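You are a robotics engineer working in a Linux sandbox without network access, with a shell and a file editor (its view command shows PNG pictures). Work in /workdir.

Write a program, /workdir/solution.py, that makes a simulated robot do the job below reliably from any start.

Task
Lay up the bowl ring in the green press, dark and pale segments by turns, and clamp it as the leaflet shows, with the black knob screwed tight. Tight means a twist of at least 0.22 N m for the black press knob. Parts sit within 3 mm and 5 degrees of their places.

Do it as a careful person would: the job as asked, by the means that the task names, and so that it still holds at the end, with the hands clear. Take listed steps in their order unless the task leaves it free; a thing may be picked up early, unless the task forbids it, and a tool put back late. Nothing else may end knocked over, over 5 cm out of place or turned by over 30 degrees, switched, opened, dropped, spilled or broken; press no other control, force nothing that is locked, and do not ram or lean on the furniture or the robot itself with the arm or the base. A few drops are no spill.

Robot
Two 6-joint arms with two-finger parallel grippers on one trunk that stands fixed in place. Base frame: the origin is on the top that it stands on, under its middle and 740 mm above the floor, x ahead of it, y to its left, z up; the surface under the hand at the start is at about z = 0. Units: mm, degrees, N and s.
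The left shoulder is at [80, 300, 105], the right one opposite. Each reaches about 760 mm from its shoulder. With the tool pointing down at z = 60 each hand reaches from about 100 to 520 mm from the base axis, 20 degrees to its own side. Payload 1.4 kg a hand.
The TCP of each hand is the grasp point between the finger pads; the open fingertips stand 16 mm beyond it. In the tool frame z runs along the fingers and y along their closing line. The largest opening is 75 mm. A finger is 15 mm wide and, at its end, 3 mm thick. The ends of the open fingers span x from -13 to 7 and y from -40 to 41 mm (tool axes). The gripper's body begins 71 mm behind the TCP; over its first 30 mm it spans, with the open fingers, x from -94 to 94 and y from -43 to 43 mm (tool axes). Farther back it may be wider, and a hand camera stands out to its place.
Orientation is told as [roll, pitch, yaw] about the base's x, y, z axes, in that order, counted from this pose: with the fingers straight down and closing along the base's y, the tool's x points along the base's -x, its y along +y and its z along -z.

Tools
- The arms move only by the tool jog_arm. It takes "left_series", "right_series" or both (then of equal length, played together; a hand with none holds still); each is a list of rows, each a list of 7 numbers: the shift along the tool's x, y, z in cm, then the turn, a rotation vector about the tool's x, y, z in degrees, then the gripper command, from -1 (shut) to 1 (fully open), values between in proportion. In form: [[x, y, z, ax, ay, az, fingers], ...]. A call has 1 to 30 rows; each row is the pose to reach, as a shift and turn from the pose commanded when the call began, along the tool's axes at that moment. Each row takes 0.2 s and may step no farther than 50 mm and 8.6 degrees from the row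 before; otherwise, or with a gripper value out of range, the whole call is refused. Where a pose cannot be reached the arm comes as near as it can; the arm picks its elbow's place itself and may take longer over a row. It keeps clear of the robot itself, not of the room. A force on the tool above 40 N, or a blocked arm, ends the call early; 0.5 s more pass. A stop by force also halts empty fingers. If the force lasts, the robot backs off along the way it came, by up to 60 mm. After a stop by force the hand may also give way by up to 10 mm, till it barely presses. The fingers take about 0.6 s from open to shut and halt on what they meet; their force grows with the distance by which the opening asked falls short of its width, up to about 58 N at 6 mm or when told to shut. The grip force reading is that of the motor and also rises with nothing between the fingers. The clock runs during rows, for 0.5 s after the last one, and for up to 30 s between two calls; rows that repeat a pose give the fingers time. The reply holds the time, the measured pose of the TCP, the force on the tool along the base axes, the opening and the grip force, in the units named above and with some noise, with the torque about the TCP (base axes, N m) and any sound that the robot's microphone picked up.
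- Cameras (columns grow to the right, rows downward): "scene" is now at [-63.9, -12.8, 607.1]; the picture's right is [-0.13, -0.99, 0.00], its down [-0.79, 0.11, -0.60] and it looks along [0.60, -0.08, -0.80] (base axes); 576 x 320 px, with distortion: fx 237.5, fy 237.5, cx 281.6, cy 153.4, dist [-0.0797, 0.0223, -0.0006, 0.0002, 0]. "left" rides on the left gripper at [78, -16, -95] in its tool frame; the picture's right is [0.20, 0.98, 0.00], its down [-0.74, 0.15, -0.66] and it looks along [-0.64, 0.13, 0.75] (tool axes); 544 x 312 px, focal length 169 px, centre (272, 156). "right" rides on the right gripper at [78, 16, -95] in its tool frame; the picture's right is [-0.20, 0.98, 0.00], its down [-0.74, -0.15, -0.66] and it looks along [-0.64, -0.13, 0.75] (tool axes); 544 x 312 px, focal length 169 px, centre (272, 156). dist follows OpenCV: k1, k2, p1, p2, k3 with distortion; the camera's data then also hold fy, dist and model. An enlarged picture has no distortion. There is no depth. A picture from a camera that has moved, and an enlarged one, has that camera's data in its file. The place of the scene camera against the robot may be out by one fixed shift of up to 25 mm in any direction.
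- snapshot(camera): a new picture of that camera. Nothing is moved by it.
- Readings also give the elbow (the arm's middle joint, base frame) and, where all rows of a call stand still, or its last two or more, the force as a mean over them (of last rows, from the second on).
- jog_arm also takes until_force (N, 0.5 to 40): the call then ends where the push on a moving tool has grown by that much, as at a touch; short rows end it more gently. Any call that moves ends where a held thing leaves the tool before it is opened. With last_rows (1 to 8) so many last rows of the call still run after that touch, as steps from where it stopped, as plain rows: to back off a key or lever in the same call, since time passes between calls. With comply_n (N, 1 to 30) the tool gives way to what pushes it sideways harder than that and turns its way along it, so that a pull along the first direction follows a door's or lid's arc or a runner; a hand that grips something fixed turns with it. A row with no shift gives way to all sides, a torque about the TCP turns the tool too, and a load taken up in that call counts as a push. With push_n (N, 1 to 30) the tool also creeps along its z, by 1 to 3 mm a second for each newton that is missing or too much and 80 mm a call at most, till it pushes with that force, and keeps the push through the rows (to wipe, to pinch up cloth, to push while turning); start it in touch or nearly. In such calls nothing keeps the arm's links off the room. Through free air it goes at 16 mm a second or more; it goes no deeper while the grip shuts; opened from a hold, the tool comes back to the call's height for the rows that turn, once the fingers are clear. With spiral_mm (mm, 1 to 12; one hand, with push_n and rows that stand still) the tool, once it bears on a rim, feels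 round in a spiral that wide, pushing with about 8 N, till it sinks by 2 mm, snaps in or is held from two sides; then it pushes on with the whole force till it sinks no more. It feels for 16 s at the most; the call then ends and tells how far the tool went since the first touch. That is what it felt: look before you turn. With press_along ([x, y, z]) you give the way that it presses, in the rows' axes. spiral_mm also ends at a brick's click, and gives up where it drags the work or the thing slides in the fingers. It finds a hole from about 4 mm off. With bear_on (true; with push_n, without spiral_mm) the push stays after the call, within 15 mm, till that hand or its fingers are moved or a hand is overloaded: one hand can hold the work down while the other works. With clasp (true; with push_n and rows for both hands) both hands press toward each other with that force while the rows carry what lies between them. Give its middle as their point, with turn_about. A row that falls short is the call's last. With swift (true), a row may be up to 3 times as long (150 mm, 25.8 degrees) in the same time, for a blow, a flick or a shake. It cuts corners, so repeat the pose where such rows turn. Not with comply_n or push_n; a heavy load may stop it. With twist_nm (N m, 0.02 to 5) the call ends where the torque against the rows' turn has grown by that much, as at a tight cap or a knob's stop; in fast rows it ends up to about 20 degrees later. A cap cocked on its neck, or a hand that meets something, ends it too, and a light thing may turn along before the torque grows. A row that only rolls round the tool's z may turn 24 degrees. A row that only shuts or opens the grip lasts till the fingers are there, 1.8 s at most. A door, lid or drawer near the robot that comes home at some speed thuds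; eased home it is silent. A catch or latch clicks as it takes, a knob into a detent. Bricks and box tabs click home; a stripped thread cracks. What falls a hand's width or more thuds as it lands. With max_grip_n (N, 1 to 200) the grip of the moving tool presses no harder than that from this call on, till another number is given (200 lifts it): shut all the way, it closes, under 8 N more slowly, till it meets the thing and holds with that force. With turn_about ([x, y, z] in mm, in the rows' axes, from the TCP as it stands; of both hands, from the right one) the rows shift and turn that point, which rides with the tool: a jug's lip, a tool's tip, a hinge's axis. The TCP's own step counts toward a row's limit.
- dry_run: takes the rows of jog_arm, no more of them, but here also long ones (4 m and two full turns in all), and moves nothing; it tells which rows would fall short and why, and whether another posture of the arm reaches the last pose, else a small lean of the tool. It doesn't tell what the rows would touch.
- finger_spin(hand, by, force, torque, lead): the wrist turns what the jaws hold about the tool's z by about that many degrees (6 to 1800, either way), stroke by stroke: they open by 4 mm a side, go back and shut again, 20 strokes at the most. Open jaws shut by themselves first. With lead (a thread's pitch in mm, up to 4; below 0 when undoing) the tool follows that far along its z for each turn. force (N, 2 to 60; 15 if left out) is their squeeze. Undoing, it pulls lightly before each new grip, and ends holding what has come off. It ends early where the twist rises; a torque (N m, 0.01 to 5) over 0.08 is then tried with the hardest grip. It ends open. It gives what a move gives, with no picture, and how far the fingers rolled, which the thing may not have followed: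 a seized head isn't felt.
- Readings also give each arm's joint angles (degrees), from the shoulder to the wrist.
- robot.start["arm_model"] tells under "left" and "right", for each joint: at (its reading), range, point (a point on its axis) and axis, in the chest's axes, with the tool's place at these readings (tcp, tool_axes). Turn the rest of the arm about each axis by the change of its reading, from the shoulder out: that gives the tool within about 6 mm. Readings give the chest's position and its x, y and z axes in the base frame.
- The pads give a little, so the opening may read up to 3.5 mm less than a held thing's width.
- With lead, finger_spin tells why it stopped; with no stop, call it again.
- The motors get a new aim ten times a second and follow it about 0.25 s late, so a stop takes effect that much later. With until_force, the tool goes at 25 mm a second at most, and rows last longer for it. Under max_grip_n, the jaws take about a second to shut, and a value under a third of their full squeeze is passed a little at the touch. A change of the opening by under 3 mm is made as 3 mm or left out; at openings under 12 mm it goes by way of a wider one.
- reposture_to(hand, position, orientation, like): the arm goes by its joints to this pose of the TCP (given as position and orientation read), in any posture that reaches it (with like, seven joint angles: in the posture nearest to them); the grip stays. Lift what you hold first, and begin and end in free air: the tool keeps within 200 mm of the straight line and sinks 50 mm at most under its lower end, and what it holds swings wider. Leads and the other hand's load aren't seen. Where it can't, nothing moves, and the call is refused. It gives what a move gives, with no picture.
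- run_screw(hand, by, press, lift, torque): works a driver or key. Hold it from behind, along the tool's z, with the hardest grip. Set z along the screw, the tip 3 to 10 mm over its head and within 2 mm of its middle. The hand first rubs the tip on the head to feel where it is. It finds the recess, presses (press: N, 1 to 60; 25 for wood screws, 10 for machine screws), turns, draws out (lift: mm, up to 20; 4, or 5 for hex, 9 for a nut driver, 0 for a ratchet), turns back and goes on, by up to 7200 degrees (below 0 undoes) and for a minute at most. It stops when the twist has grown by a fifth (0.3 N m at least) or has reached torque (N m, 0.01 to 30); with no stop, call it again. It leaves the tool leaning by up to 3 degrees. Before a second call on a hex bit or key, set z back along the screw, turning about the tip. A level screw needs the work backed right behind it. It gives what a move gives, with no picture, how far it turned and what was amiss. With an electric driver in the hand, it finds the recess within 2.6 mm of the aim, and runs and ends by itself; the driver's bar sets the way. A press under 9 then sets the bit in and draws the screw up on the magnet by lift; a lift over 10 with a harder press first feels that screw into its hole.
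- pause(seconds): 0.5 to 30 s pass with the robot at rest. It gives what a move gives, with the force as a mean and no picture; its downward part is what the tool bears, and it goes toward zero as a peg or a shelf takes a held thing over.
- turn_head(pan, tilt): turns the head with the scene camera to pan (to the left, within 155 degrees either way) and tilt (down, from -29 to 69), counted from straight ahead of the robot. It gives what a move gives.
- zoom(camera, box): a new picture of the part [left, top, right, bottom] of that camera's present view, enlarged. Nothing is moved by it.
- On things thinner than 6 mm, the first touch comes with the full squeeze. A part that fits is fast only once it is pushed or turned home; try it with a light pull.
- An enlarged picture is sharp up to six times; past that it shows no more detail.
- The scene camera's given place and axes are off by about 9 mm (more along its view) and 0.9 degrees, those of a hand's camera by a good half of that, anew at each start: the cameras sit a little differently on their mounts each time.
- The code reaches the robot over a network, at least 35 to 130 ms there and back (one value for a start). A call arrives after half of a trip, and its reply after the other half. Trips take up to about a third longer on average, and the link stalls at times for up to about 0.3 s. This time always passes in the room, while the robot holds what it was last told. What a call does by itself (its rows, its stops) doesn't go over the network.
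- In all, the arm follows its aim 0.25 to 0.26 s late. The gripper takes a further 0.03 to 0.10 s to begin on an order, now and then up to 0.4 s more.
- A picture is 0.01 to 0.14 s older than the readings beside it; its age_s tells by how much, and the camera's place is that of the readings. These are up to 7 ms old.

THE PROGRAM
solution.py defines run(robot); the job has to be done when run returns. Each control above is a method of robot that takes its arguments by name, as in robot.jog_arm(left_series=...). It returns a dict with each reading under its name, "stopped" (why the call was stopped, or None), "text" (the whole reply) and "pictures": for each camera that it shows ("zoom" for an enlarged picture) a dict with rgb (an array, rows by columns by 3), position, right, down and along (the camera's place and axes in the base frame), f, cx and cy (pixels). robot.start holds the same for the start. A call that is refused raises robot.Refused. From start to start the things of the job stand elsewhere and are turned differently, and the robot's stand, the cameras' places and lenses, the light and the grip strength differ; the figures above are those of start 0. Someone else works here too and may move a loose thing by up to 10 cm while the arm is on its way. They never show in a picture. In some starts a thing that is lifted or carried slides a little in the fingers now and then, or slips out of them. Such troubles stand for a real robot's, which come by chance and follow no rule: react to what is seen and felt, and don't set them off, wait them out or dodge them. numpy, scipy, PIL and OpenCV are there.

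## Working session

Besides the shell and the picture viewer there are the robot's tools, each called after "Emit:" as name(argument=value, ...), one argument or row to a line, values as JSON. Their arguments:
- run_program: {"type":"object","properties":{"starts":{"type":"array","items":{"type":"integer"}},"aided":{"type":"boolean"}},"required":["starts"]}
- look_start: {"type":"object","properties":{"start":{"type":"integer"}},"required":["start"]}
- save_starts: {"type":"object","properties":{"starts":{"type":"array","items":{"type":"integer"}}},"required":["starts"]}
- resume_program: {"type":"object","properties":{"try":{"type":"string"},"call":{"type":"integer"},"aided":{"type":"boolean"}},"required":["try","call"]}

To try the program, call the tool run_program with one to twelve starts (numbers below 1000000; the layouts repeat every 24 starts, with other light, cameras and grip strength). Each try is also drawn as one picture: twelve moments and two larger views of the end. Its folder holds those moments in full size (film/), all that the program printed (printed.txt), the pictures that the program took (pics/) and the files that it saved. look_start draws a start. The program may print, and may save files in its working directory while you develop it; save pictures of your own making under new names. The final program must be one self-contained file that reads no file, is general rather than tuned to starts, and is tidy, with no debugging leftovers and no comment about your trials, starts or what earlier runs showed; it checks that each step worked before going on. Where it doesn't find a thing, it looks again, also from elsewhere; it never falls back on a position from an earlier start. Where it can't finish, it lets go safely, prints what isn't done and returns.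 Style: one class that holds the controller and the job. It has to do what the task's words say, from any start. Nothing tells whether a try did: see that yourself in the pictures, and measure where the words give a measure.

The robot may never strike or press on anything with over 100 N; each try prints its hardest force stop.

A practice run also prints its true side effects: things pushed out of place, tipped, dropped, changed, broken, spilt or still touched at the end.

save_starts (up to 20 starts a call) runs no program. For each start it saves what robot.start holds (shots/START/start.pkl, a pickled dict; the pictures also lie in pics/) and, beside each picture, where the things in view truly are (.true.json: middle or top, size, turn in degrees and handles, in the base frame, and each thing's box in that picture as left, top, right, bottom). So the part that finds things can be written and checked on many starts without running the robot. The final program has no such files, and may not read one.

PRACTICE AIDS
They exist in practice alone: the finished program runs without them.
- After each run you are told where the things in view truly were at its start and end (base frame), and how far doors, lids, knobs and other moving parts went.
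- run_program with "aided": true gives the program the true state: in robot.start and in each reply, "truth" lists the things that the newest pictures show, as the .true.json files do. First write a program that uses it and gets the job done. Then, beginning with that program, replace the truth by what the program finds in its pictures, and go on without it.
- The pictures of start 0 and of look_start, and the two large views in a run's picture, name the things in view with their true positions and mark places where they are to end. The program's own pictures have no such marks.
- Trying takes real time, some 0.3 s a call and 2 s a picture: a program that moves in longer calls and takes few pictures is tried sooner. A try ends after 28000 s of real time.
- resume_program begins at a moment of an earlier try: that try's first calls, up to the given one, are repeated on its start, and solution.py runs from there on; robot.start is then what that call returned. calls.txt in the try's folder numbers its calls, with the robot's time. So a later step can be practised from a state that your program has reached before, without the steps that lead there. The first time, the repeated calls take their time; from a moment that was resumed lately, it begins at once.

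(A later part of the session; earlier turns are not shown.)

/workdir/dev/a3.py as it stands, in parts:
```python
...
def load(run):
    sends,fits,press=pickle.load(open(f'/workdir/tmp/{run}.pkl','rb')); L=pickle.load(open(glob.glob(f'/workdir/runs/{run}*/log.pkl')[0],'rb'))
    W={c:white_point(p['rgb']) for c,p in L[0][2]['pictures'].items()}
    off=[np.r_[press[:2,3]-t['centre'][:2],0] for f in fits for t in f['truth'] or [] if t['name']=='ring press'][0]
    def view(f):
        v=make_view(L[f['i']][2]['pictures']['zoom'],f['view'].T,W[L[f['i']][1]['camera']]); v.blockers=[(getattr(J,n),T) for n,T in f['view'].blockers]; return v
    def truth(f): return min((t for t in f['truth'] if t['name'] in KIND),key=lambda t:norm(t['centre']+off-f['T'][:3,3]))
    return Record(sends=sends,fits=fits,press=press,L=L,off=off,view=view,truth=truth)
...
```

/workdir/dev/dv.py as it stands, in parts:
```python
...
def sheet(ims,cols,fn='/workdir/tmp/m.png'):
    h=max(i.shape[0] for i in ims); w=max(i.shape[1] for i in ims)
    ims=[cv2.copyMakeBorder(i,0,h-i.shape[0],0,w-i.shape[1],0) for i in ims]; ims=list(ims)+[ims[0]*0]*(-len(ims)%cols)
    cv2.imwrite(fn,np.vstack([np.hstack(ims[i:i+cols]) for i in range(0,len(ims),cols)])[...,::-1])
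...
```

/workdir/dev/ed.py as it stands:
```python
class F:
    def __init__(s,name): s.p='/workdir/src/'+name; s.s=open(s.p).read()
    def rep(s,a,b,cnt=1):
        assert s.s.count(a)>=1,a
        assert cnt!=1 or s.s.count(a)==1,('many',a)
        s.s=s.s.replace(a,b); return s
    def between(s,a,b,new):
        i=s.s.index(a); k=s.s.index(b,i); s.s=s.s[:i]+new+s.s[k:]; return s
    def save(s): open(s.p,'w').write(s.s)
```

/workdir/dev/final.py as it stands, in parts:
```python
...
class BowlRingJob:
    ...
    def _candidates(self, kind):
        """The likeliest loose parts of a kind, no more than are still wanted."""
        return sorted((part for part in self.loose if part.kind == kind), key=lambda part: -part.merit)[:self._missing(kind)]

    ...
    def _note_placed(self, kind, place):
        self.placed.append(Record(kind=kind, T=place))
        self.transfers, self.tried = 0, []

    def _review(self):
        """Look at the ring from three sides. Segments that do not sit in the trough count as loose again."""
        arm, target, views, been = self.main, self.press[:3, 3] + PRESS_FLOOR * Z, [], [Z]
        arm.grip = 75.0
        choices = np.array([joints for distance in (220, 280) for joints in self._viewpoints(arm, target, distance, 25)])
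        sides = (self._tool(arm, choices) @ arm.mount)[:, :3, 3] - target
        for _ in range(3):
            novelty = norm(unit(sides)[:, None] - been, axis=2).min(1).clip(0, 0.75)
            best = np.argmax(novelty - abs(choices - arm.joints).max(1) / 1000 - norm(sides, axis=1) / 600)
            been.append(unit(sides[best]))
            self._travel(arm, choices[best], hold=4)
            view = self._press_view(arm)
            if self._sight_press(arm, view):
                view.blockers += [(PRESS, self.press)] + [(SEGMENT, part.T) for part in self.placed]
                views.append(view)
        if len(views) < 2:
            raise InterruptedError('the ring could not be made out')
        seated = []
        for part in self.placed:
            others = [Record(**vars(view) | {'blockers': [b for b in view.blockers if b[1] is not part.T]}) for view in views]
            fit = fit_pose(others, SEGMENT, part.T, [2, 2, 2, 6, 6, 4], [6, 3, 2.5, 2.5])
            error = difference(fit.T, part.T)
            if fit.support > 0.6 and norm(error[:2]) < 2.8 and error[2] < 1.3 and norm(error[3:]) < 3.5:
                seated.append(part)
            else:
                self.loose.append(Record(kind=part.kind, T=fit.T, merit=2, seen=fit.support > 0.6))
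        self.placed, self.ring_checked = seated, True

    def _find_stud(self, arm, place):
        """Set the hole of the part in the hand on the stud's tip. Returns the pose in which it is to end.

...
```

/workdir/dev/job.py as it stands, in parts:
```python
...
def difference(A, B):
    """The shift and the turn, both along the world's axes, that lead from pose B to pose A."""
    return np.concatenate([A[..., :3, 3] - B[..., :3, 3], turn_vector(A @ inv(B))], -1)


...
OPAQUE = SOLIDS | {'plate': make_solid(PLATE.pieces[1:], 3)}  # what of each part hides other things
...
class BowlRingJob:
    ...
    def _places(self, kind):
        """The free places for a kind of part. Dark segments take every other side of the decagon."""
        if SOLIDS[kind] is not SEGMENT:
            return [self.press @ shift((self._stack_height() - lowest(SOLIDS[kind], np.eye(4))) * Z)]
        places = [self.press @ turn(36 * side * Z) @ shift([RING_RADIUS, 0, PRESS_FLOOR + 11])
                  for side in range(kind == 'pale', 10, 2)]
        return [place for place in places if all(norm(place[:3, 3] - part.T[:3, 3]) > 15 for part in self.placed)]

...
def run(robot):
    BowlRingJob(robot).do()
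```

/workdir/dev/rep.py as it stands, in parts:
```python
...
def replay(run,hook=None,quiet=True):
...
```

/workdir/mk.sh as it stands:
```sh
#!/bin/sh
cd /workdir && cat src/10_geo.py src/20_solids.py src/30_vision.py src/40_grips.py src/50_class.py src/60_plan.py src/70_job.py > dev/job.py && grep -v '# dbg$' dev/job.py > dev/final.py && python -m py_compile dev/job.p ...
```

Emit:
run_program(
  starts=[48,49,51,52,53,54,55,57],
  aided=true,
)

```text
start 48: the program ran to its end; ended at 1043 s after 646 calls; force stops 0; side effects: none; picture: runs/029_start48/film.png
truly, at the start (base frame, mm): walnut segment middle [280.0, 80.0, 25.0], turned -90.0 degrees; maple segment middle [280.0, 5.0, 25.0], turned 90.0 degrees; walnut segment middle [257.0, -66.0, 25.0], turned 91.0 degrees; maple segment middle [346.0, 123.0, 25.0], turned -38.0 degrees; walnut segment middle [372.0, 26.0, 25.0], turned -4.0 degrees; maple segment middle [346.0, -70.0, 25.0], turned -90.0 degrees; walnut segment middle [520.0, 87.0, 25.0], turned -1.0 degrees; maple segment middle [275.0, -370.0, 25.0], turned -82.0 degrees; maple segment middle [247.0, -512.0, 25.0], turned -140.0 degrees; clear press plate middle [460.0, -420.0, 33.0], turned -90.0 degrees; brass collar middle [515.0, -111.0, 19.0], turned 126.0 degrees; black press knob middle [400.0, -565.0, 25.0], turned -176.0 degrees; ring press middle [370.0, -220.0, 57.0], turned -90.0 degrees; bowl ring board middle [400.0, -220.0, 11.0], turned -90.0 degrees; truck chassis middle [410.0, 550.0, 149.0], turned 92.0 degrees; truck chassis middle [410.0, 550.0, 167.0], turned 91.0 degrees
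truly, at the end (base frame, mm): walnut segment middle [389.0, -280.0, 39.0], turned -162.0 degrees; maple segment middle [350.0, -159.0, 39.0], turned 18.0 degrees; walnut segment middle [318.0, -182.0, 39.0], turned 54.0 degrees; maple segment middle [349.0, -281.0, 39.0], turned 161.0 degrees; walnut segment middle [317.0, -257.0, 39.0], turned 126.0 degrees; maple segment middle [421.0, -257.0, 39.0], turned -125.0 degrees; walnut segment middle [389.0, -159.0, 39.0], turned -18.0 degrees; maple segment middle [305.0, -219.0, 39.0], turned 89.0 degrees; walnut segment middle [433.0, -219.0, 39.0], turned -90.0 degrees; maple segment middle [421.0, -182.0, 39.0], turned -54.0 degrees; clear press plate middle [370.0, -221.0, 62.0], turned -50.0 degrees; brass collar middle [369.0, -220.0, 79.0], turned 121.0 degrees; black press knob middle [370.0, -220.0, 95.0], turned 161.0 degrees; wheel tray middle [180.0, 570.0, 163.0], turned 89.0 degrees; truck chassis middle [410.0, 550.0, 185.0], turned 92.0 degrees; truck chassis middle [410.0, 550.0, 167.0], turned 91.0 degrees

start 49: the program ran to its end; ended at 608 s after 402 calls; force stops 0; side effects: none; picture: runs/029_start49/film.png
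truly, at the start (base frame, mm): walnut segment middle [280.0, 80.0, 25.0], turned -90.0 degrees; maple segment middle [205.0, 28.0, 11.0], turned 139.0 degrees; walnut segment middle [234.0, -162.0, 25.0], turned 90.0 degrees; maple segment middle [346.0, 80.0, 25.0], turned 82.0 degrees; walnut segment middle [332.0, 27.0, 25.0], turned -171.0 degrees; maple segment middle [346.0, -70.0, 25.0], turned -90.0 degrees; walnut segment middle [412.0, 80.0, 25.0], turned 90.0 degrees; maple segment middle [202.0, -307.0, 11.0], turned 91.0 degrees; maple segment middle [249.0, -560.0, 25.0], turned -133.0 degrees; clear press plate middle [460.0, -420.0, 33.0], turned -90.0 degrees; brass collar middle [408.0, -52.0, 19.0], turned -150.0 degrees; black press knob middle [355.0, -530.0, 25.0], turned -180.0 degrees; ring press middle [370.0, -220.0, 57.0], turned -90.0 degrees; bowl ring board middle [400.0, -220.0, 11.0], turned -90.0 degrees; truck chassis middle [410.0, 550.0, 149.0], turned 92.0 degrees; truck chassis middle [410.0, 550.0, 167.0], turned 91.0 degrees
truly, at the end (base frame, mm): walnut segment middle [389.0, -281.0, 39.0], turned -162.0 degrees; maple segment middle [306.0, -220.0, 39.0], turned -90.0 degrees; walnut segment middle [318.0, -182.0, 39.0], turned 54.0 degrees; maple segment middle [350.0, -159.0, 39.0], turned 18.0 degrees; walnut segment middle [318.0, -257.0, 39.0], turned 126.0 degrees; maple segment middle [421.0, -258.0, 39.0], turned -126.0 degrees; walnut segment middle [389.0, -159.0, 39.0], turned -18.0 degrees; maple segment middle [350.0, -280.0, 39.0], turned 162.0 degrees; walnut segment middle [434.0, -221.0, 39.0], turned -90.0 degrees; maple segment middle [422.0, -183.0, 39.0], turned -54.0 degrees; clear press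 plate middle [370.0, -220.0, 62.0], turned -70.0 degrees; brass collar middle [408.0, -52.0, 19.0], turned -150.0 degrees; black press knob middle [355.0, -530.0, 25.0], turned -180.0 degrees; truck chassis middle [410.0, 550.0, 185.0], turned 92.0 degrees; truck chassis middle [410.0, 550.0, 167.0], turned 91.0 degrees; truck chassis middle [410.0, 550.0, 149.0], turned 92.0 degrees

start 51: the program ran to its end; ended at 1055 s after 676 calls; force stops 0; side effects: none; picture: runs/029_start51/film.png
truly, at the start (base frame, mm): walnut segment middle [291.0, 88.0, 25.0], turned 8.0 degrees; maple segment middle [330.0, 5.0, 25.0], turned 90.0 degrees; walnut segment middle [262.0, -38.0, 19.0], turned 15.0 degrees; maple segment middle [409.0, 97.0, 25.0], turned -30.0 degrees; walnut segment middle [396.0, 5.0, 25.0], turned -96.0 degrees; maple segment middle [396.0, -70.0, 25.0], turned -90.0 degrees; walnut segment middle [523.0, 109.0, 25.0], turned -28.0 degrees; maple segment middle [284.0, -384.0, 25.0], turned 56.0 degrees; walnut segment middle [255.0, -483.0, 11.0], turned 180.0 degrees; maple segment middle [329.0, -544.0, 25.0], turned 13.0 degrees; clear press plate middle [510.0, -420.0, 33.0], turned -90.0 degrees; brass collar middle [581.0, -149.0, 19.0], turned 111.0 degrees; black press knob middle [445.0, -558.0, 25.0], turned 170.0 degrees; truck chassis middle [460.0, 550.0, 149.0], turned 92.0 degrees; truck chassis middle [460.0, 550.0, 167.0], turned 91.0 degrees; truck chassis middle [460.0, 550.0, 185.0], turned 92.0 degrees
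truly, at the end (base frame, mm): walnut segment middle [439.0, -159.0, 39.0], turned -18.0 degrees; maple segment middle [399.0, -159.0, 39.0], turned 18.0 degrees; walnut segment middle [484.0, -219.0, 39.0], turned 91.0 degrees; maple segment middle [471.0, -182.0, 39.0], turned -54.0 degrees; walnut segment middle [440.0, -280.0, 39.0], turned -162.0 degrees; maple segment middle [472.0, -257.0, 39.0], turned -125.0 degrees; walnut segment middle [367.0, -257.0, 39.0], turned 126.0 degrees; maple segment middle [355.0, -220.0, 39.0], turned 90.0 degrees; walnut segment middle [367.0, -182.0, 39.0], turned 54.0 degrees; maple segment middle [399.0, -281.0, 39.0], turned 162.0 degrees; clear press plate middle [419.0, -220.0, 62.0], turned -40.0 degrees; brass collar middle [419.0, -220.0, 79.0], turned -92.0 degrees; black press knob middle [420.0, -220.0, 95.0], turned 79.0 degrees; wheel tray middle [230.0, 570.0, 163.0], turned 89.0 degrees; truck chassis middle [460.0, 550.0, 185.0], turned 92.0 degrees; truck chassis middle [460.0, 550.0, 167.0], turned 91.0 degrees

start 52: the program ran to its end; ended at 1086 s after 687 calls; force stops 0; side effects: none; picture: runs/029_start52/film.png
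truly, at the start (base frame, mm): walnut segment middle [280.0, 80.0, 25.0], turned -90.0 degrees; maple segment middle [251.0, 18.0, 25.0], turned -2.0 degrees; walnut segment middle [280.0, -70.0, 25.0], turned -82.0 degrees; maple segment middle [395.0, 103.0, 25.0], turned -14.0 degrees; walnut segment middle [392.0, 5.0, 25.0], turned -149.0 degrees; maple segment middle [328.0, -46.0, 25.0], turned -104.0 degrees; walnut segment middle [509.0, 95.0, 25.0], turned 129.0 degrees; maple segment middle [275.0, -370.0, 25.0], turned -82.0 degrees; walnut segment middle [272.0, -471.0, 25.0], turned -63.0 degrees; maple segment middle [282.0, -542.0, 25.0], turned -129.0 degrees; clear press plate middle [460.0, -420.0, 33.0], turned -90.0 degrees; brass collar middle [551.0, -74.0, 19.0], turned -38.0 degrees; black press knob middle [392.0, -549.0, 25.0], turned -92.0 degrees; ring press middle [370.0, -220.0, 57.0], turned -90.0 degrees; bowl ring board middle [400.0, -220.0, 11.0], turned -90.0 degrees; truck chassis middle [410.0, 550.0, 149.0], turned 92.0 degrees
truly, at the end (base frame, mm): walnut segment middle [390.0, -159.0, 39.0], turned -18.0 degrees; maple segment middle [422.0, -182.0, 39.0], turned -54.0 degrees; walnut segment middle [434.0, -219.0, 39.0], turned -90.0 degrees; maple segment middle [307.0, -219.0, 39.0], turned 90.0 degrees; walnut segment middle [389.0, -281.0, 39.0], turned -162.0 degrees; maple segment middle [422.0, -257.0, 39.0], turned -126.0 degrees; walnut segment middle [319.0, -182.0, 39.0], turned 54.0 degrees; maple segment middle [351.0, -159.0, 39.0], turned 18.0 degrees; walnut segment middle [318.0, -257.0, 39.0], turned -55.0 degrees; maple segment middle [350.0, -281.0, 39.0], turned 162.0 degrees; clear press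 plate middle [370.0, -220.0, 62.0], turned -151.0 degrees; brass collar middle [370.0, -220.0, 79.0], turned -57.0 degrees; black press knob middle [370.0, -220.0, 95.0], turned -67.0 degrees; truck chassis middle [410.0, 550.0, 185.0], turned 92.0 degrees; truck chassis middle [410.0, 550.0, 167.0], turned 91.0 degrees; truck chassis middle [410.0, 550.0, 149.0], turned 92.0 degrees

start 53: the program ran to its end; ended at 1287 s after 868 calls; force stops 0; side effects: none; picture: runs/029_start53/film.png
truly, at the start (base frame, mm): walnut segment middle [326.0, 506.0, 11.0], turned 171.0 degrees; maple segment middle [260.0, 414.0, 11.0], turned 87.0 degrees; walnut segment middle [267.0, 332.0, 19.0], turned -59.0 degrees; maple segment middle [454.0, 474.0, 25.0], turned -44.0 degrees; walnut segment middle [386.0, 422.0, 25.0], turned -11.0 degrees; maple segment middle [396.0, 280.0, 25.0], turned -90.0 degrees; walnut segment middle [523.0, 463.0, 25.0], turned 116.0 degrees; maple segment middle [256.0, -23.0, 11.0], turned 9.0 degrees; walnut segment middle [325.0, -95.0, 25.0], turned 82.0 degrees; maple segment middle [258.0, -127.0, 11.0], turned 88.0 degrees; clear press plate middle [510.0, -70.0, 33.0], turned -90.0 degrees; brass collar middle [596.0, 41.0, 19.0], turned -16.0 degrees; black press knob middle [453.0, -212.0, 25.0], turned -122.0 degrees; wheel tray middle [230.0, 920.0, 163.0], turned 89.0 degrees; truck chassis middle [460.0, 900.0, 149.0], turned 92.0 degrees; truck chassis middle [460.0, 900.0, 167.0], turned 91.0 degrees
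truly, at the end (base frame, mm): walnut segment middle [440.0, 191.0, 39.0], turned -18.0 degrees; maple segment middle [356.0, 131.0, 39.0], turned 89.0 degrees; walnut segment middle [441.0, 69.0, 39.0], turned -162.0 degrees; maple segment middle [472.0, 168.0, 39.0], turned -54.0 degrees; walnut segment middle [484.0, 130.0, 39.0], turned -90.0 degrees; maple segment middle [472.0, 93.0, 39.0], turned -126.0 degrees; walnut segment middle [368.0, 168.0, 39.0], turned 54.0 degrees; maple segment middle [400.0, 191.0, 39.0], turned 18.0 degrees; walnut segment middle [368.0, 93.0, 39.0], turned 125.0 degrees; maple segment middle [400.0, 69.0, 39.0], turned 163.0 degrees; clear press plate middle [420.0, 130.0, 62.0], turned -51.0 degrees; brass collar middle [420.0, 130.0, 79.0], turned -31.0 degrees; black press knob middle [420.0, 130.0, 95.0], turned -117.0 degrees; wheel tray middle [230.0, 920.0, 163.0], turned 89.0 degrees

start 54: the program ran to its end; ended at 1115 s after 745 calls; force stops 0; side effects: none; picture: runs/029_start54/film.png
truly, at the start (base frame, mm): walnut segment middle [342.0, 439.0, 25.0], turned -112.0 degrees; maple segment middle [251.0, 402.0, 11.0], turned 101.0 degrees; walnut segment middle [318.0, 308.0, 25.0], turned -110.0 degrees; maple segment middle [412.0, 447.0, 25.0], turned 177.0 degrees; walnut segment middle [398.0, 375.0, 25.0], turned -6.0 degrees; maple segment middle [396.0, 280.0, 25.0], turned -90.0 degrees; walnut segment middle [491.0, 471.0, 25.0], turned -32.0 degrees; maple segment middle [253.0, -8.0, 11.0], turned -66.0 degrees; walnut segment middle [342.0, -110.0, 25.0], turned 173.0 degrees; maple segment middle [325.0, -201.0, 25.0], turned -19.0 degrees; clear press plate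 middle [510.0, -70.0, 33.0], turned -90.0 degrees; brass collar middle [514.0, 324.0, 19.0], turned -55.0 degrees; black press knob middle [405.0, -180.0, 25.0], turned -180.0 degrees; wheel tray middle [230.0, 920.0, 163.0], turned 89.0 degrees; truck chassis middle [460.0, 900.0, 149.0], turned 92.0 degrees; orange t-shirt middle [800.0, -298.0, 43.0], its own corners (two of the hem, then the upper outer ends) [[694.0, -276.0, 8.0], [915.0, -247.0, 17.0], [860.0, -302.0, 7.0], [767.0, -302.0, 7.0]], the middle of its top edge [896.0, -326.0, 8.0], 17% lying open
truly, at the end (base frame, mm): walnut segment middle [439.0, 69.0, 39.0], turned -163.0 degrees; maple segment middle [471.0, 92.0, 39.0], turned 54.0 degrees; walnut segment middle [485.0, 130.0, 39.0], turned -90.0 degrees; maple segment middle [356.0, 131.0, 39.0], turned 90.0 degrees; walnut segment middle [441.0, 190.0, 39.0], turned -18.0 degrees; maple segment middle [473.0, 167.0, 39.0], turned -54.0 degrees; walnut segment middle [369.0, 168.0, 39.0], turned 54.0 degrees; maple segment middle [399.0, 70.0, 39.0], turned -19.0 degrees; walnut segment middle [368.0, 93.0, 39.0], turned 125.0 degrees; maple segment middle [401.0, 190.0, 39.0], turned 18.0 degrees; clear press plate middle [420.0, 130.0, 62.0], turned -117.0 degrees; brass collar middle [420.0, 130.0, 79.0], turned -125.0 degrees; black press knob middle [420.0, 130.0, 95.0], turned -134.0 degrees; wheel tray middle [230.0, 920.0, 163.0], turned 89.0 degrees

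start 55: the program ran to its end; ended at 1938 s after 1178 calls; force stops 0; side effects: none; picture: runs/029_start55/film.png
truly, at the start (base frame, mm): walnut segment middle [312.0, 109.0, 25.0], turned -95.0 degrees; maple segment middle [330.0, 5.0, 25.0], turned 90.0 degrees; walnut segment middle [261.0, -69.0, 11.0], turned 114.0 degrees; maple segment middle [388.0, 123.0, 25.0], turned -77.0 degrees; walnut segment middle [396.0, 5.0, 25.0], turned -96.0 degrees; maple segment middle [382.0, -93.0, 25.0], turned -179.0 degrees; walnut segment middle [529.0, 41.0, 25.0], turned -6.0 degrees; maple segment middle [291.0, -375.0, 25.0], turned -160.0 degrees; walnut segment middle [325.0, -445.0, 25.0], turned 82.0 degrees; maple segment middle [344.0, -514.0, 25.0], turned 178.0 degrees; clear press plate middle [510.0, -420.0, 33.0], turned -90.0 degrees; brass collar middle [605.0, -262.0, 19.0], turned 25.0 degrees; black press knob middle [405.0, -530.0, 25.0], turned 180.0 degrees; truck chassis middle [460.0, 550.0, 149.0], turned 92.0 degrees; truck chassis middle [460.0, 550.0, 167.0], turned 91.0 degrees; truck chassis middle [460.0, 550.0, 185.0], turned 92.0 degrees
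truly, at the end (base frame, mm): walnut segment middle [443.0, -280.0, 39.0], turned -160.0 degrees; maple segment middle [400.0, -160.0, 39.0], turned 20.0 degrees; walnut segment middle [368.0, -184.0, 39.0], turned 56.0 degrees; maple segment middle [472.0, -180.0, 39.0], turned -52.0 degrees; walnut segment middle [485.0, -217.0, 39.0], turned -88.0 degrees; maple segment middle [358.0, -222.0, 39.0], turned 92.0 degrees; walnut segment middle [439.0, -158.0, 39.0], turned -16.0 degrees; maple segment middle [474.0, -255.0, 39.0], turned -124.0 degrees; walnut segment middle [371.0, -259.0, 39.0], turned 128.0 degrees; maple segment middle [404.0, -281.0, 39.0], turned 164.0 degrees; clear press plate middle [422.0, -219.0, 62.0], turned -57.0 degrees; brass collar middle [634.0, -258.0, 11.0], turned 67.0 degrees; black press knob middle [405.0, -530.0, 25.0], turned -180.0 degrees; wheel tray middle [230.0, 570.0, 163.0], turned 89.0 degrees; truck chassis middle [460.0, 550.0, 185.0], turned 92.0 degrees; truck chassis middle [460.0, 550.0, 167.0], turned 91.0 degrees

start 57: the program ran to its end; ended at 908 s after 552 calls; force stops 0; side effects: none; picture: runs/029_start57/film.png
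truly, at the start (base frame, mm): walnut segment middle [211.0, 39.0, 19.0], turned 28.0 degrees; maple segment middle [280.0, 5.0, 25.0], turned 90.0 degrees; walnut segment middle [251.0, -85.0, 25.0], turned -149.0 degrees; maple segment middle [345.0, 109.0, 25.0], turned 13.0 degrees; walnut segment middle [358.0, -1.0, 25.0], turned 84.0 degrees; maple segment middle [346.0, -70.0, 25.0], turned -90.0 degrees; walnut segment middle [442.0, 123.0, 25.0], turned 19.0 degrees; walnut segment middle [216.0, -484.0, 19.0], turned -149.0 degrees; maple segment middle [260.0, -594.0, 11.0], turned -5.0 degrees; clear press plate middle [460.0, -420.0, 33.0], turned -90.0 degrees; brass collar middle [519.0, -173.0, 19.0], turned -24.0 degrees; black press knob middle [387.0, -563.0, 25.0], turned -159.0 degrees; ring press middle [370.0, -220.0, 57.0], turned -90.0 degrees; bowl ring board middle [400.0, -220.0, 11.0], turned -90.0 degrees; truck chassis middle [410.0, 550.0, 149.0], turned 92.0 degrees; truck chassis middle [410.0, 550.0, 167.0], turned 91.0 degrees
truly, at the end (base frame, mm): walnut segment middle [434.0, -220.0, 39.0], turned -90.0 degrees; maple segment middle [351.0, -159.0, 39.0], turned 19.0 degrees; walnut segment middle [390.0, -281.0, 39.0], turned -162.0 degrees; maple segment middle [422.0, -183.0, 39.0], turned -54.0 degrees; walnut segment middle [319.0, -183.0, 39.0], turned 54.0 degrees; maple segment middle [422.0, -258.0, 39.0], turned -126.0 degrees; walnut segment middle [391.0, -160.0, 39.0], turned -18.0 degrees; maple segment middle [350.0, -281.0, 39.0], turned 162.0 degrees; walnut segment middle [318.0, -258.0, 39.0], turned 126.0 degrees; maple segment middle [306.0, -220.0, 39.0], turned -90.0 degrees; clear press plate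 middle [370.0, -220.0, 62.0], turned -101.0 degrees; brass collar middle [636.0, -213.0, 13.0], turned -71.0 degrees; black press knob middle [387.0, -563.0, 25.0], turned -159.0 degrees; truck chassis middle [410.0, 550.0, 185.0], turned 92.0 degrees; truck chassis middle [410.0, 550.0, 167.0], turned 91.0 degrees; truck chassis middle [410.0, 550.0, 149.0], turned 92.0 degrees
```

```bash
cd /workdir; cat > dev/sd.sh <<'E'
#!/bin/sh
# summary of a run with practice drops
for d in /workdir/runs/$1_start*; do echo "== $(basename $d)"
grep -E "^(DROP|  found|Starting|Giving|Not done|The ring|Turning|Trace)|FLAG" $d/out.txt | grep -v "slipped out\|left the tool" | sed 's/Starting this step afresh: //; s/  */ /g' | cut -c1-90 | uniq -c | sed 's/^ *1 //; s/^ *//' | head -${2:-24} | tr '\n' '|'; echo; done
E
chmod +x dev/sd.sh; dev/sd.sh 029 30; python dev/t45.py 029 | grep -v "inside out"
```

```text
== 029_start48
DROP dark 3 of 5 55.5|DROP pale 6 of 8 282.7|found pale [-25. 344. 25.] 0 1.89|found pale [-25. 149. 26.] 2 1.84|found pale [-92. 225. 26.] 0 1.91|found pale [ 40. -35. 41.] 92 1.66|DROP plate 6 of 10 524.3|found plate [ 66. -86. 54.] 17 1.61|DROP plate 9 of 10 591.4|DROP collar 4 of 7 702.0|found collar [119. 96. 21.] 0 1.83|DROP knob 12 of 12 783.4|found knob [12. -5. 90.] 1 1.64|The ring is laid up and clamped.|
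== 029_start49
DROP dark 10 of 11 170.5|found dark [ 59. -21. 42.] 1 1.56|DROP pale 7 of 9 287.6|found pale [-169. -88. 12.] 2 1.89|found pale [-25. 148. 24.] 87 1.81|found pale [-107. 79. 25.] 3 1.85|DROP plate 9 of 10 464.1|Giving up: no clear plate was found.|Traceback (most recent call last):|Not done: 1 x clear plate, 1 x brass collar, 1 x black knob.|
== 029_start51
the dark segment is not where it was.|DROP dark 10 of 18 112.2|found dark [-117. 154. 24.] 0 1.87|found dark [103. 329. 25.] 1 1.94|DROP pale 3 of 6 353.6|found pale [-102. -98. 27.] 2 1.71|found pale [-13. 317. 27.] 2 1.91|found pale [-30. 150. 31.] 0 1.64|found pale [-94. 225. 29.] 0 1.72|DROP plate 4 of 9 559.4|found plate [ 68. -111. 46.] 14 1.65|DROP plate 5 of 9 624.6|found plate [ 1. -128. 43.] 17 1.69|DROP collar 4 of 7 720.8|found collar [137. 66. 20.] 0 1.85|DROP knob 7 of 11 798.5|found knob [ 47. -104. 18.] 2 1.31|The ring is laid up and clamped.|
== 029_start52
DROP dark 12 of 13 76.5|found dark [-96. 299. 29.] 1 1.89|found dark [ 14. 225. 32.] 0 1.87|found dark [135. 317. 27.] 1 1.93|found dark [34. 43. 46.] 83 1.7|DROP pale 15 of 26 428.3|found pale [135. 109. 26.] 91 1.98|DROP plate 7 of 9 581.8|DROP plate 6 of 6 648.7|found plate [-166. 1. 21.] 12 1.43|DROP collar 4 of 9 754.9|found collar [120. 92. 20.] 0 1.83|DROP knob 7 of 11 822.5|found knob [ 46. -105. 29.] 42 1.6|The ring is laid up and clamped.|
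== 029_start53
DROP dark 6 of 7 70.2|found dark [ -98. -224. 27.] 2 1.94|found dark [-93. 376. 12.] 90 1.85|found dark [-145. 211. 9.] 39 1.7|found dark [ 32. 104. 28.] 1 1.8|FLAGGED|DROP pale 4 of 9 347.8|found pale [-165. -256. 12.] 90 1.83|found pale [-164. -153. 8.] 1 1.64|found pale [-158. 286. 10.] 0 1.86|found pale [ 73. 259. 24.] 0 1.88|DROP plate 5 of 9 585.5|found plate [ 63. -92. 52.] 15 1.66|the clear plate is not where it was.|DROP plate 9 of 9 662.3|found plate [ -46. -170. 23.] 0 1.74|FLAGGED|DROP collar 4 of 6 826.4|found collar [118. -59. 20.] 2 1.85|found collar [ 97. -108. 20.] 2 1.86|DROP knob 8 of 8 990.1|found knob [17. 72. 72.] 180 1.7|the black knob is not where it was.|The ring is laid up and clamped.|
== 029_start54
the pale segment is not where it was.|DROP pale 8 of 15 221.5|found pale [-166. -139. 10.] 90 1.87|found pale [ -95. -331. 26.] 0 1.98|found pale [-171. 271. 11.] 90 1.9|found pale [ -9. 123. 25.] 0 1.97|the pale segment cannot go to its place in this grip.|DROP plate 6 of 9 479.2|found plate [ 59. -74. 52.] 24 1.61|DROP plate 3 of 8 543.3|found plate [ 10. 132. 45.] 16 1.69|DROP collar 7 of 8 669.1|found collar [148. 134. 20.] 2 1.88|DROP knob 7 of 8 829.0|found knob [ -19. -139. 27.] 2 1.73|The ring is laid up and clamped.|
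== 029_start55
DROP dark 8 of 13 74.9|found dark [-110. 329. 26.] 0 1.9|found dark [-161. 151. 13.] 0 1.86|found dark [107. 261. 26.] 0 1.85|DROP pale 5 of 9 354.5|found pale [-129. -155. 25.] 1 1.84|found pale [ -76. -294. 25.] 0 1.89|found pale [-10. -36. 40.] 90 1.6|found pale [-30. 344. 21.] 91 1.8|found pale [-92. 225. 26.] 0 1.92|found pale [-129. -155. 25.] 0 1.84|found pale [ -76. -294. 25.] 0 1.9|found pale [-32. 343. 24.] 0 1.79|found pale [-34. 188. 26.] 2 1.93|found pale [-92. 225. 26.] 0 1.92|the pale segment cannot go to its place in this grip.|DROP plate 8 of 9 622.0|found plate [114. -71. 46.] 15 1.57|DROP plate 8 of 9 691.4|FLAGGED|37 the fingers missed the dark segment.|Giving up: too many steps went amiss.|Traceback (most recent call last):|Not done: 1 x dark segment, 1 x clear plate, 1 x brass collar, 1 x black knob.|
== 029_start57
DROP dark 5 of 6 52.3|DROP pale 4 of 7 295.0|found pale [-155. -185. 11.] 27 1.8|found pale [-93. 73. 25.] 90 1.91|found pale [-23. 329. 27.] 0 1.99|DROP plate 10 of 10 542.0|found plate [-67. 163. 27.] 0 1.86|DROP plate 5 of 10 602.4|found plate [-25. 120. 47.] 17 1.61|the clear plate is not where it was.|DROP collar 3 of 6 699.4|5 no way to take the brass collar as it was seen.|Giving up: no brass collar was found.|Traceback (most recent call last):|Not done: 1 x brass collar, 1 x black knob.|
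83
dark 41 no push 0
 steps/ok [((1, False), 1), ((1, True), 30), ((2, True), 2), ((3, True), 5), ((5, True), 2), ((6, True), 1)]
  first up 1.4 2.5 3 ok 2 steps [3, 2]
  first up 2.5 3.3 5 ok 5 steps [3, 3, 2, 3, 3]
  first up 3.3 3.8 2 ok 2 steps [5, 5]
  first up 3.8 4.3 0 ok 0 steps []
  first up 4.3 5 0 ok 0 steps []
  first up 5 6 1 ok 1 steps [6]
  first up 6 20 0 ok 0 steps []
 inside mean [-0.6  0.   7.7] [0.9 0.9 0.6]
pale 42 no push 0
 steps/ok [((1, True), 29), ((2, True), 5), ((3, True), 4), ((5, True), 2), ((7, False), 1), ((7, True), 1)]
  first up 1.4 2.5 7 ok 7 steps [3, 2, 5, 2, 2, 2, 3]
  first up 2.5 3.3 4 ok 4 steps [3, 2, 5, 3]
  first up 3.3 3.8 0 ok 0 steps []
  first up 3.8 4.3 2 ok 1 steps [7]
  first up 4.3 5 0 ok 0 steps []
  first up 5 6 0 ok 0 steps []
  first up 6 20 0 ok 0 steps []
 inside mean [-0.6  0.   7.7] [0.9 0.8 0.7]
```

```bash
cd /workdir && for s in 49 55 48 52; do echo == $s; awk '/^DROP plate/{n++} n>='$([ $s = 49 -o $s = 52 ] && echo 1 || echo 2) runs/029_start$s/out.txt | head -15 | awk '/review/{printf "%s%s %s%s%s | ", $3, ($0~/dark/?"d":"p"), $5,$6,$7; next} {print}' | cut -c1-330; echo; done; ls runs/029_start57/film | head -20
```

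```text
== 49
DROP plate 9 of 10 464.1
Starting this step afresh: the clear plate slipped out of the fingers.
  views 3 [-0.5 -0.6  0.7 -0.9  0.1  0.5 -0.2  0.7  0.7]
0.76d [0.60.50.4] | 0.77d [0.1-0.7 | 0.71d [-0.1-0.3-0.5] | 0.7d [0.11.30.3] | 0.72d [-0.4-0.5-0. | 0.93p [0.40.80.2] | 0.85p [0.3-0.3 | 0.88p [-0.3-0.9-0. | 0.81p [-0.1-0.5-0.1] | 0.88p [-0.4-0.6-0.1] | Giving up: no clear plate was found.
Traceback (most recent call last):

== 55
DROP plate 8 of 9 691.4
Starting this step afresh: the clear plate slipped out of the fingers.
  views 3 [-0.5 -0.6  0.7 -0.9  0.1  0.5 -0.3  0.6  0.7]
0.86d [0.1-0.9 | 0.68d [-0.4-0.80.4] |   FLAGGED
0.82d [0.60.10.3] | 0.78d [-0.41.20.1] | 0.64d [-0.30.80.1] | 0.8p [-0.20.80.3] | 0.92p [0.3-0.4 | 0.94p [0.50.70. | 0.93p [-0.2-1.10.3] | 0.82p [-0.40.8-0. | dark right [ 441. -282.   39.] direct 0.4 1 727.4

== 48
DROP plate 9 of 10 591.4
Starting this step afresh: the clear plate slipped out of the fingers.
  views 3 [-0.5 -0.6  0.7 -0.9  0.1  0.5 -0.2  0.7  0.7]
0.88d [0.4-0. | 0.88d [-0.30.70.1] | 0.78d [-0.8-0.5-0. | 0.91d [0.10.80.3] | 0.87d [-0.1-1.10.2] | 0.9p [0.1-0.8 | 0.98p [0.30.7 | 0.98p [-0.40.6-0.1] | 0.93p [0.30.40.2] | 0.97p [0.-0.6 | plate right [ 497. -284.   40.] direct 0.7 9 658.6
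  take plate 34.0 [ 1.   0.8 -3.7  0.3  0.  -0.1]

== 52
DROP plate 7 of 9 581.8
Starting this step afresh: the clear plate slipped out of the fingers.
  views 3 [-0.5 -0.6  0.7 -0.9  0.1  0.5 -0.2  0.7  0.7]
0.94d [-0.20.9-0. | 0.95d [-0.1-0.60.1] | 0.81d [-1.-0.4-0. | 0.96d [0.10.50.3] | 0.88d [0.1-0. | 0.97p [0.20.60. | 0.97p [0.20.0.4] | 0.99p [-0.40.9-0.2] | 0.93p [0.1-0.3 | 0.99p [-0.2-0.8-0. | plate right [ 454. -300.   49.] direct 0.8 9 642.9
  take plate 34.0 [ 0.5  0.7 -0.1 -0.1 -0.   0.4]

00_0s.png
01_30s.png
02_72s.png
03_111s.png
04_161s.png
05_230s.png
06_290s.png
07_402s.png
08_556s.png
09_690s.png
10_810s.png
11_908s.png
```

```bash
cd /workdir/dev && python - <<'E'
import pickle,cv2,numpy as np
from dv import sheet
ims=[]
for run,t0,t1,mx in(('029_start57',705,760,4),('029_start55',700,735,2),('029_start48',600,640,3)):
    L=pickle.load(open(f'/workdir/runs/{run}/log.pkl','rb')); t=0; c=[]
    for i,(n,k,r) in enumerate(L):
        t=r.get('t',t)
        if n=='zoom' and t0<t<t1 and (k['camera']!='scene' or run.endswith('57')):
            im=cv2.resize(r['pictures']['zoom']['rgb'].copy(),(408,234)); cv2.putText(im,f"{run[-2:]} {i} {k['camera']} {t}",(3,14),0,.5,(255,255,0),1); c.append(im)
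    ims+=(c[2:4]+c[-2:] if run.endswith('57') else c[:mx])
sheet(ims,3)
E
```

```text
(no output)
```

View /workdir/tmp/m.png

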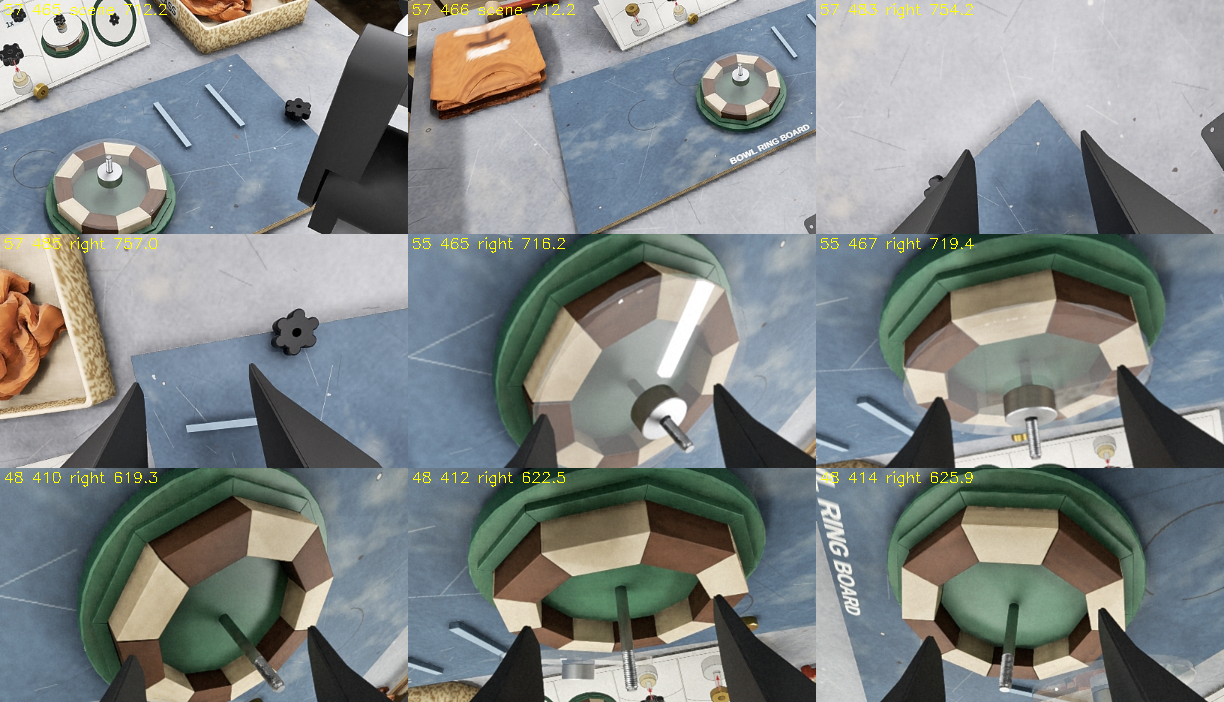

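```bash
cd /workdir/dev && cat rep.py | head -20; cat > t48.py <<'E'
# support of the plate's hub at its place, in the review views
from rep import *
from harness import inject
import json
for run in sys.argv[1:]:
    def hook(m,j,R):
        f0=m.fit_pose; last=[None]
        def fit_pose(views,solid,guess,*a,**k):
            if isinstance(views,list) and solid is m.SEGMENT and last[0]!=R.i and len(j.placed)==10:
                last[0]=R.i; place=j._places('plate')[0]
                f=f0(views,m.OPAQUE['plate'],place,[2,2,2,1,1,1],[6,3,2.5,2.5])
                print(run,R.t,round(f.support,2),f.count,m.difference(f.T,place).round(1),[t['centre'] for t in R.truth if 'plate' in t['name']],file=sys.stderr)
            return f0(views,solid,guess,*a,**k)
        m.fit_pose=fit_pose
    replay(run,hook)
E
export OMP_NUM_THREADS=1; (python t48.py 029_start49 029_start48 029_start53 2>../tmp/a.txt >/dev/null) & python t48.py 029_start55 029_start52 029_start57 2>../tmp/b.txt >/dev/null; wait; cat ../tmp/a.txt ../tmp/b.txt | cut -c1-150
```

```text
"""replay a run with its own code; collects aims and joints -> /workdir/tmp/aims_<run>.pkl"""
import sys; sys.path.insert(0,'/workdir/dev')
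from harness import *
import io,contextlib
def replay(run,hook=None,quiet=True):
    m=load_code(run); R=Replay(run); j=m.BowlRingJob(R); D=[]
    send=j._send
    def _send(arm,aims):
        q0,a0=arm.joints.copy(),arm.aim.copy()
        try: send(arm,aims)
        finally: D.append(dict(i=R.i,t=R.t,side=arm.side,q0=q0,a0=a0,aims=np.array(aims),q=arm.joints.copy(),load=arm.load and arm.load.kind,caller=[f.name for f in traceback.extract_stack()[-6:-1]],F=R.log[R.i][2][arm.side+'_ft_force']))
    j._send=_send
    if hook: hook(m,j,R)
    try:
        with contextlib.redirect_stdout(io.StringIO() if quiet else sys.stdout): j.do()
    except (Done,ValueError) as e: print("done",e)
    return m,j,R,D
if __name__=='__main__':
    for run in sys.argv[1:]:
        m,j,R,D=replay(run); pickle.dump(D,open(f'/workdir/tmp/aims_{run}.pkl','wb')); print(run,len(D),R.i,len(R.log),[a.model.round(1) for a in j.arms if a.sightings])
029_start49 454.1 0.35 258 [ 0.4  1.3  1.   1.6 -0.1  0.1] [[460.0, -420.0, 33.0]]
029_start49 492.4 0.8 258 [ 0.2  0.2  0.3 -0.1 -0.4  0. ] [[370.0, -220.0, 62.0]]
029_start48 514.6 0.36 256 [ 1.5 -0.1  0.8 -0.5  0.2  0. ] [[460.0, -420.0, 33.0]]
029_start48 581.2 0.39 257 [ 2.5  0.5 -0.4  0.6 -0.9 -0.1] [[439.0, -418.0, 33.0]]
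029_start48 625.9 0.39 259 [-0.1 -0.8  0.   0.6  2.  -0. ] [[495.0, -290.0, 45.0]]
029_start53 574.1 0.31 255 [ 2.2 -1.4  1.4 -0.6 -0.3  0. ] [[510.0, -70.0, 33.0]]
029_start53 651.3 0.37 259 [ 1.6 -0.3  0.3  2.   1.4  0. ] [[479.0, 333.0, 26.0]]
029_start53 693.5 0.3 256 [-0.5  0.7  2.9  1.7  0.1 -0.1] [[374.0, -39.0, 26.0]]
029_start53 737.1 0.32 257 [ 1.  -2.7  1.2 -0.   0.  -0.1] [[374.0, -39.0, 26.0]]
029_start55 611.2 0.4 257 [ 2.8 -0.3  1.   0.8  0.4  0. ] [[510.0, -420.0, 33.0]]
029_start55 680.8 0.4 256 [ 2.5  0.   1.2  0.8 -0.1  0. ] [[372.0, -14.0, 26.0]]
029_start55 722.9 0.86 251 [-0.6 -0.   0.3 -0.3 -0.7 -0. ] [[419.0, -220.0, 62.0]]
029_start52 571.6 0.31 258 [ 2.6 -1.6  0.3 -0.8  1.1  0.1] [[460.0, -420.0, 33.0]]
029_start52 613.5 0.32 260 [ 1.7 -1.6 -0.1  0.9  0.4  0. ] [[457.0, -291.0, 50.0]]
029_start52 679.7 0.25 261 [ 1.6  1.   0.4  0.9 -0.2  0. ] [[202.0, -216.0, 26.0]]
029_start57 531.3 0.32 257 [-0.5  0.4  1.8  0.3  0.3  0. ] [[460.0, -420.0, 33.0]]
029_start57 575.3 0.28 259 [-2.5 -0.9  2.  -0.   1.1  0. ] [[303.0, -58.0, 26.0]]
029_start57 646.0 0.34 261 [-0.4 -0.6  0.7  0.1  2.5  0. ] [[354.0, -46.0, 26.0]]
```

```bash
cd /workdir && cat > tmp/edit49.py <<'E'
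import sys; sys.path.insert(0,'/workdir/dev')
from ed import F
j=F('70_job.py')
j.rep('''    def _review(self):
        """Look at the ring from three sides. Segments that do not sit in the trough count as loose again."""
''','''    def _ring_views(self):
        """Pictures of the ring from three sides."""
''')
j.rep('''            raise InterruptedError('the ring could not be made out')
        seated = []
''','''            raise InterruptedError('the ring could not be made out')
        return views

    def _review(self):
        """Look the ring over. Segments that do not sit in the trough count as loose again."""
        views, seated = self._ring_views(), []
        self.ring_checked = True
        if len(self.placed) == 10 and not self._candidates('plate'):  # a lost plate may have slid down the stud
            place = self._places('plate')[0]
            hub = fit_pose(views, OPAQUE['plate'], place, [2, 2, 2, 1, 1, 1], [6, 3, 2.5, 2.5])
            if hub.support > 0.65 and norm(difference(hub.T, place)[:3]) < 2:
                self._note_placed('plate', place)
                return
''')
j.rep("        self.placed, self.ring_checked = seated, True\n","        self.placed = seated\n")
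j.save()
E
python tmp/edit49.py && ./mk.sh && ls runs/029_start55/state_plate* runs/029_start49/state_plate*; awk 'length>120' dev/final.py | wc -l; awk 'length>125' dev/final.py | wc -l
```

```text
  1805 dev/job.py
  1782 dev/final.py
  3587 total
runs/029_start49/state_plate_315.pkl
runs/029_start49/state_plate_321.pkl
runs/029_start49/state_plate_329.pkl
runs/029_start49/state_plate_345.pkl
runs/029_start55/state_plate_398.pkl
runs/029_start55/state_plate_404.pkl
runs/029_start55/state_plate_411.pkl
runs/029_start55/state_plate_439.pkl
runs/029_start55/state_plate_445.pkl
runs/029_start55/state_plate_453.pkl
25
9
```

```bash
cd /workdir && for f in src/*.py; do grep -v '# dbg$' $f | awk -v f=$(basename $f) 'length>120{print f": "$0}'; done
```

```text
30_vision.py:         return np.minimum(cv2.morphologyEx(black, cv2.MORPH_CLOSE, np.ones((width, width))), neutral * ramp(view.grey, 150, 120))
30_vision.py:             index = index[~hidden(planes, moved(local, view.T[None, :3, 3])[0], points, 1.0 if other is FINGER else -0.3)]
30_vision.py:         evidence = list(filter(None, (edge_evidence(view, solid, fit.T, offsets, colour) for view in np.atleast_1d(views))))
30_vision.py:         rough = fit_pose(view, solid, guess, spread, [6 * mm, 2 * mm], colour if solid is SEGMENT else None, axes, start)
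30_vision.py:         drawing[..., 4] = fill(np.zeros((40, 40), np.uint8), [project(window, moved(T, piece)) for piece in solid.pieces])
40_grips.py:         return [(X, 0 * X, 22, [(-4, 0), (-4, -2.5)], True), (Z, 0 * X, 22, [(-4, 1), (-4, -2), (-4, -4)], False)] + ends
50_class.py:             path = arm.joints + np.outer(share, goal - arm.joints) + tuck * np.outer(np.sin(np.pi * share), [0, -1, 1.2, 0, 0, 0])
50_class.py:             links = [(ends[:, None] + cylinder(40, -40, 40, 15, 8)).reshape(-1, 3) for ends in np.stack([chain[:-1], chain[1:]], 1)]
50_class.py:         middle, size, angle = cv2.minAreaRect(points[labels == np.bincount(labels[labels > 0]).argmax(), :2].astype(np.float32))
50_class.py:         fits = [self._fit_press(view, shift(press) @ turn(yaw * Z), [15, 15, 2, 0.3, 0.3, 6], 30) for yaw in (0, -12, 12)]
50_class.py:         attitudes = np.array([lean @ spin @ pose(DOWN) for lean in leanings([15, 30, 45], 8) for spin in spins(360, 30)])
50_class.py:             self._travel(arm, choices[np.argmax(np.minimum(novelty, 45) - 0.1 * effort - first * abs(choices[:, 5]))], hold=4)
50_class.py:         allowed = (abs(points - middle)[..., :2] < np.array(size) / 2).all(-1) & (local[..., 0] < BOARD_SIZE[0] / 2 + 35)
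60_plan.py:                     room = min(self._room(arm, ways.tool[i] @ shift(-back * Z), ways.width[i] + gap) for back in (0, 12))
60_plan.py:         places = [place for place in places if all(norm((other.T - place)[:2, 3]) > 30 for other in self.loose if other is not part)]
70_job.py:         return sorted((part for part in self.loose if part.kind == kind), key=lambda part: -part.merit)[:self._missing(kind)]
70_job.py:             patches = [self.board[:3, 3] + [x + offset, y + offset, 20] for x in (-140, 90) for y in (-340, -110, 110, 340)]
70_job.py:         view = self._hand_view(arm, np.vstack([self._around(middle + up * Z, SOLIDS[load.kind].radius + 4) for up in (-10, 10)]))
70_job.py:         return self._hand_view(arm, np.vstack([self._around(centre + PRESS_FLOOR * Z, PRESS_RADIUS), centre + (STUD_TOP + 8) * Z]))
70_job.py:         _, tool, final, _ = self._plan_rest(arm, load, load.held[None], [load.width], np.zeros(1), arm.joints[5:]) or rest
70_job.py:             inside = self._tool(arm, self._joints_for(arm, shift(2 * Z - 0.6 * outward) @ goal) + self._dip(arm, goal, -6))
70_job.py:         choices = np.array([joints for distance in (220, 280) for joints in self._viewpoints(arm, target, distance, 25)])
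70_job.py:             others = [Record(**vars(view) | {'blockers': [b for b in view.blockers if b[1] is not part.T]}) for view in views]
70_job.py:         joints = self._joints_for(arm, shift([*self.press[:2, 3], height]) @ turn(np.outer(yaws, Z)) @ inv(arm.load.held))
70_job.py:         elif strays := [part for part in self._candidates(kind) if self._in_press(part.T[:3, 3], SOLIDS[kind].radius - 10)]:
```

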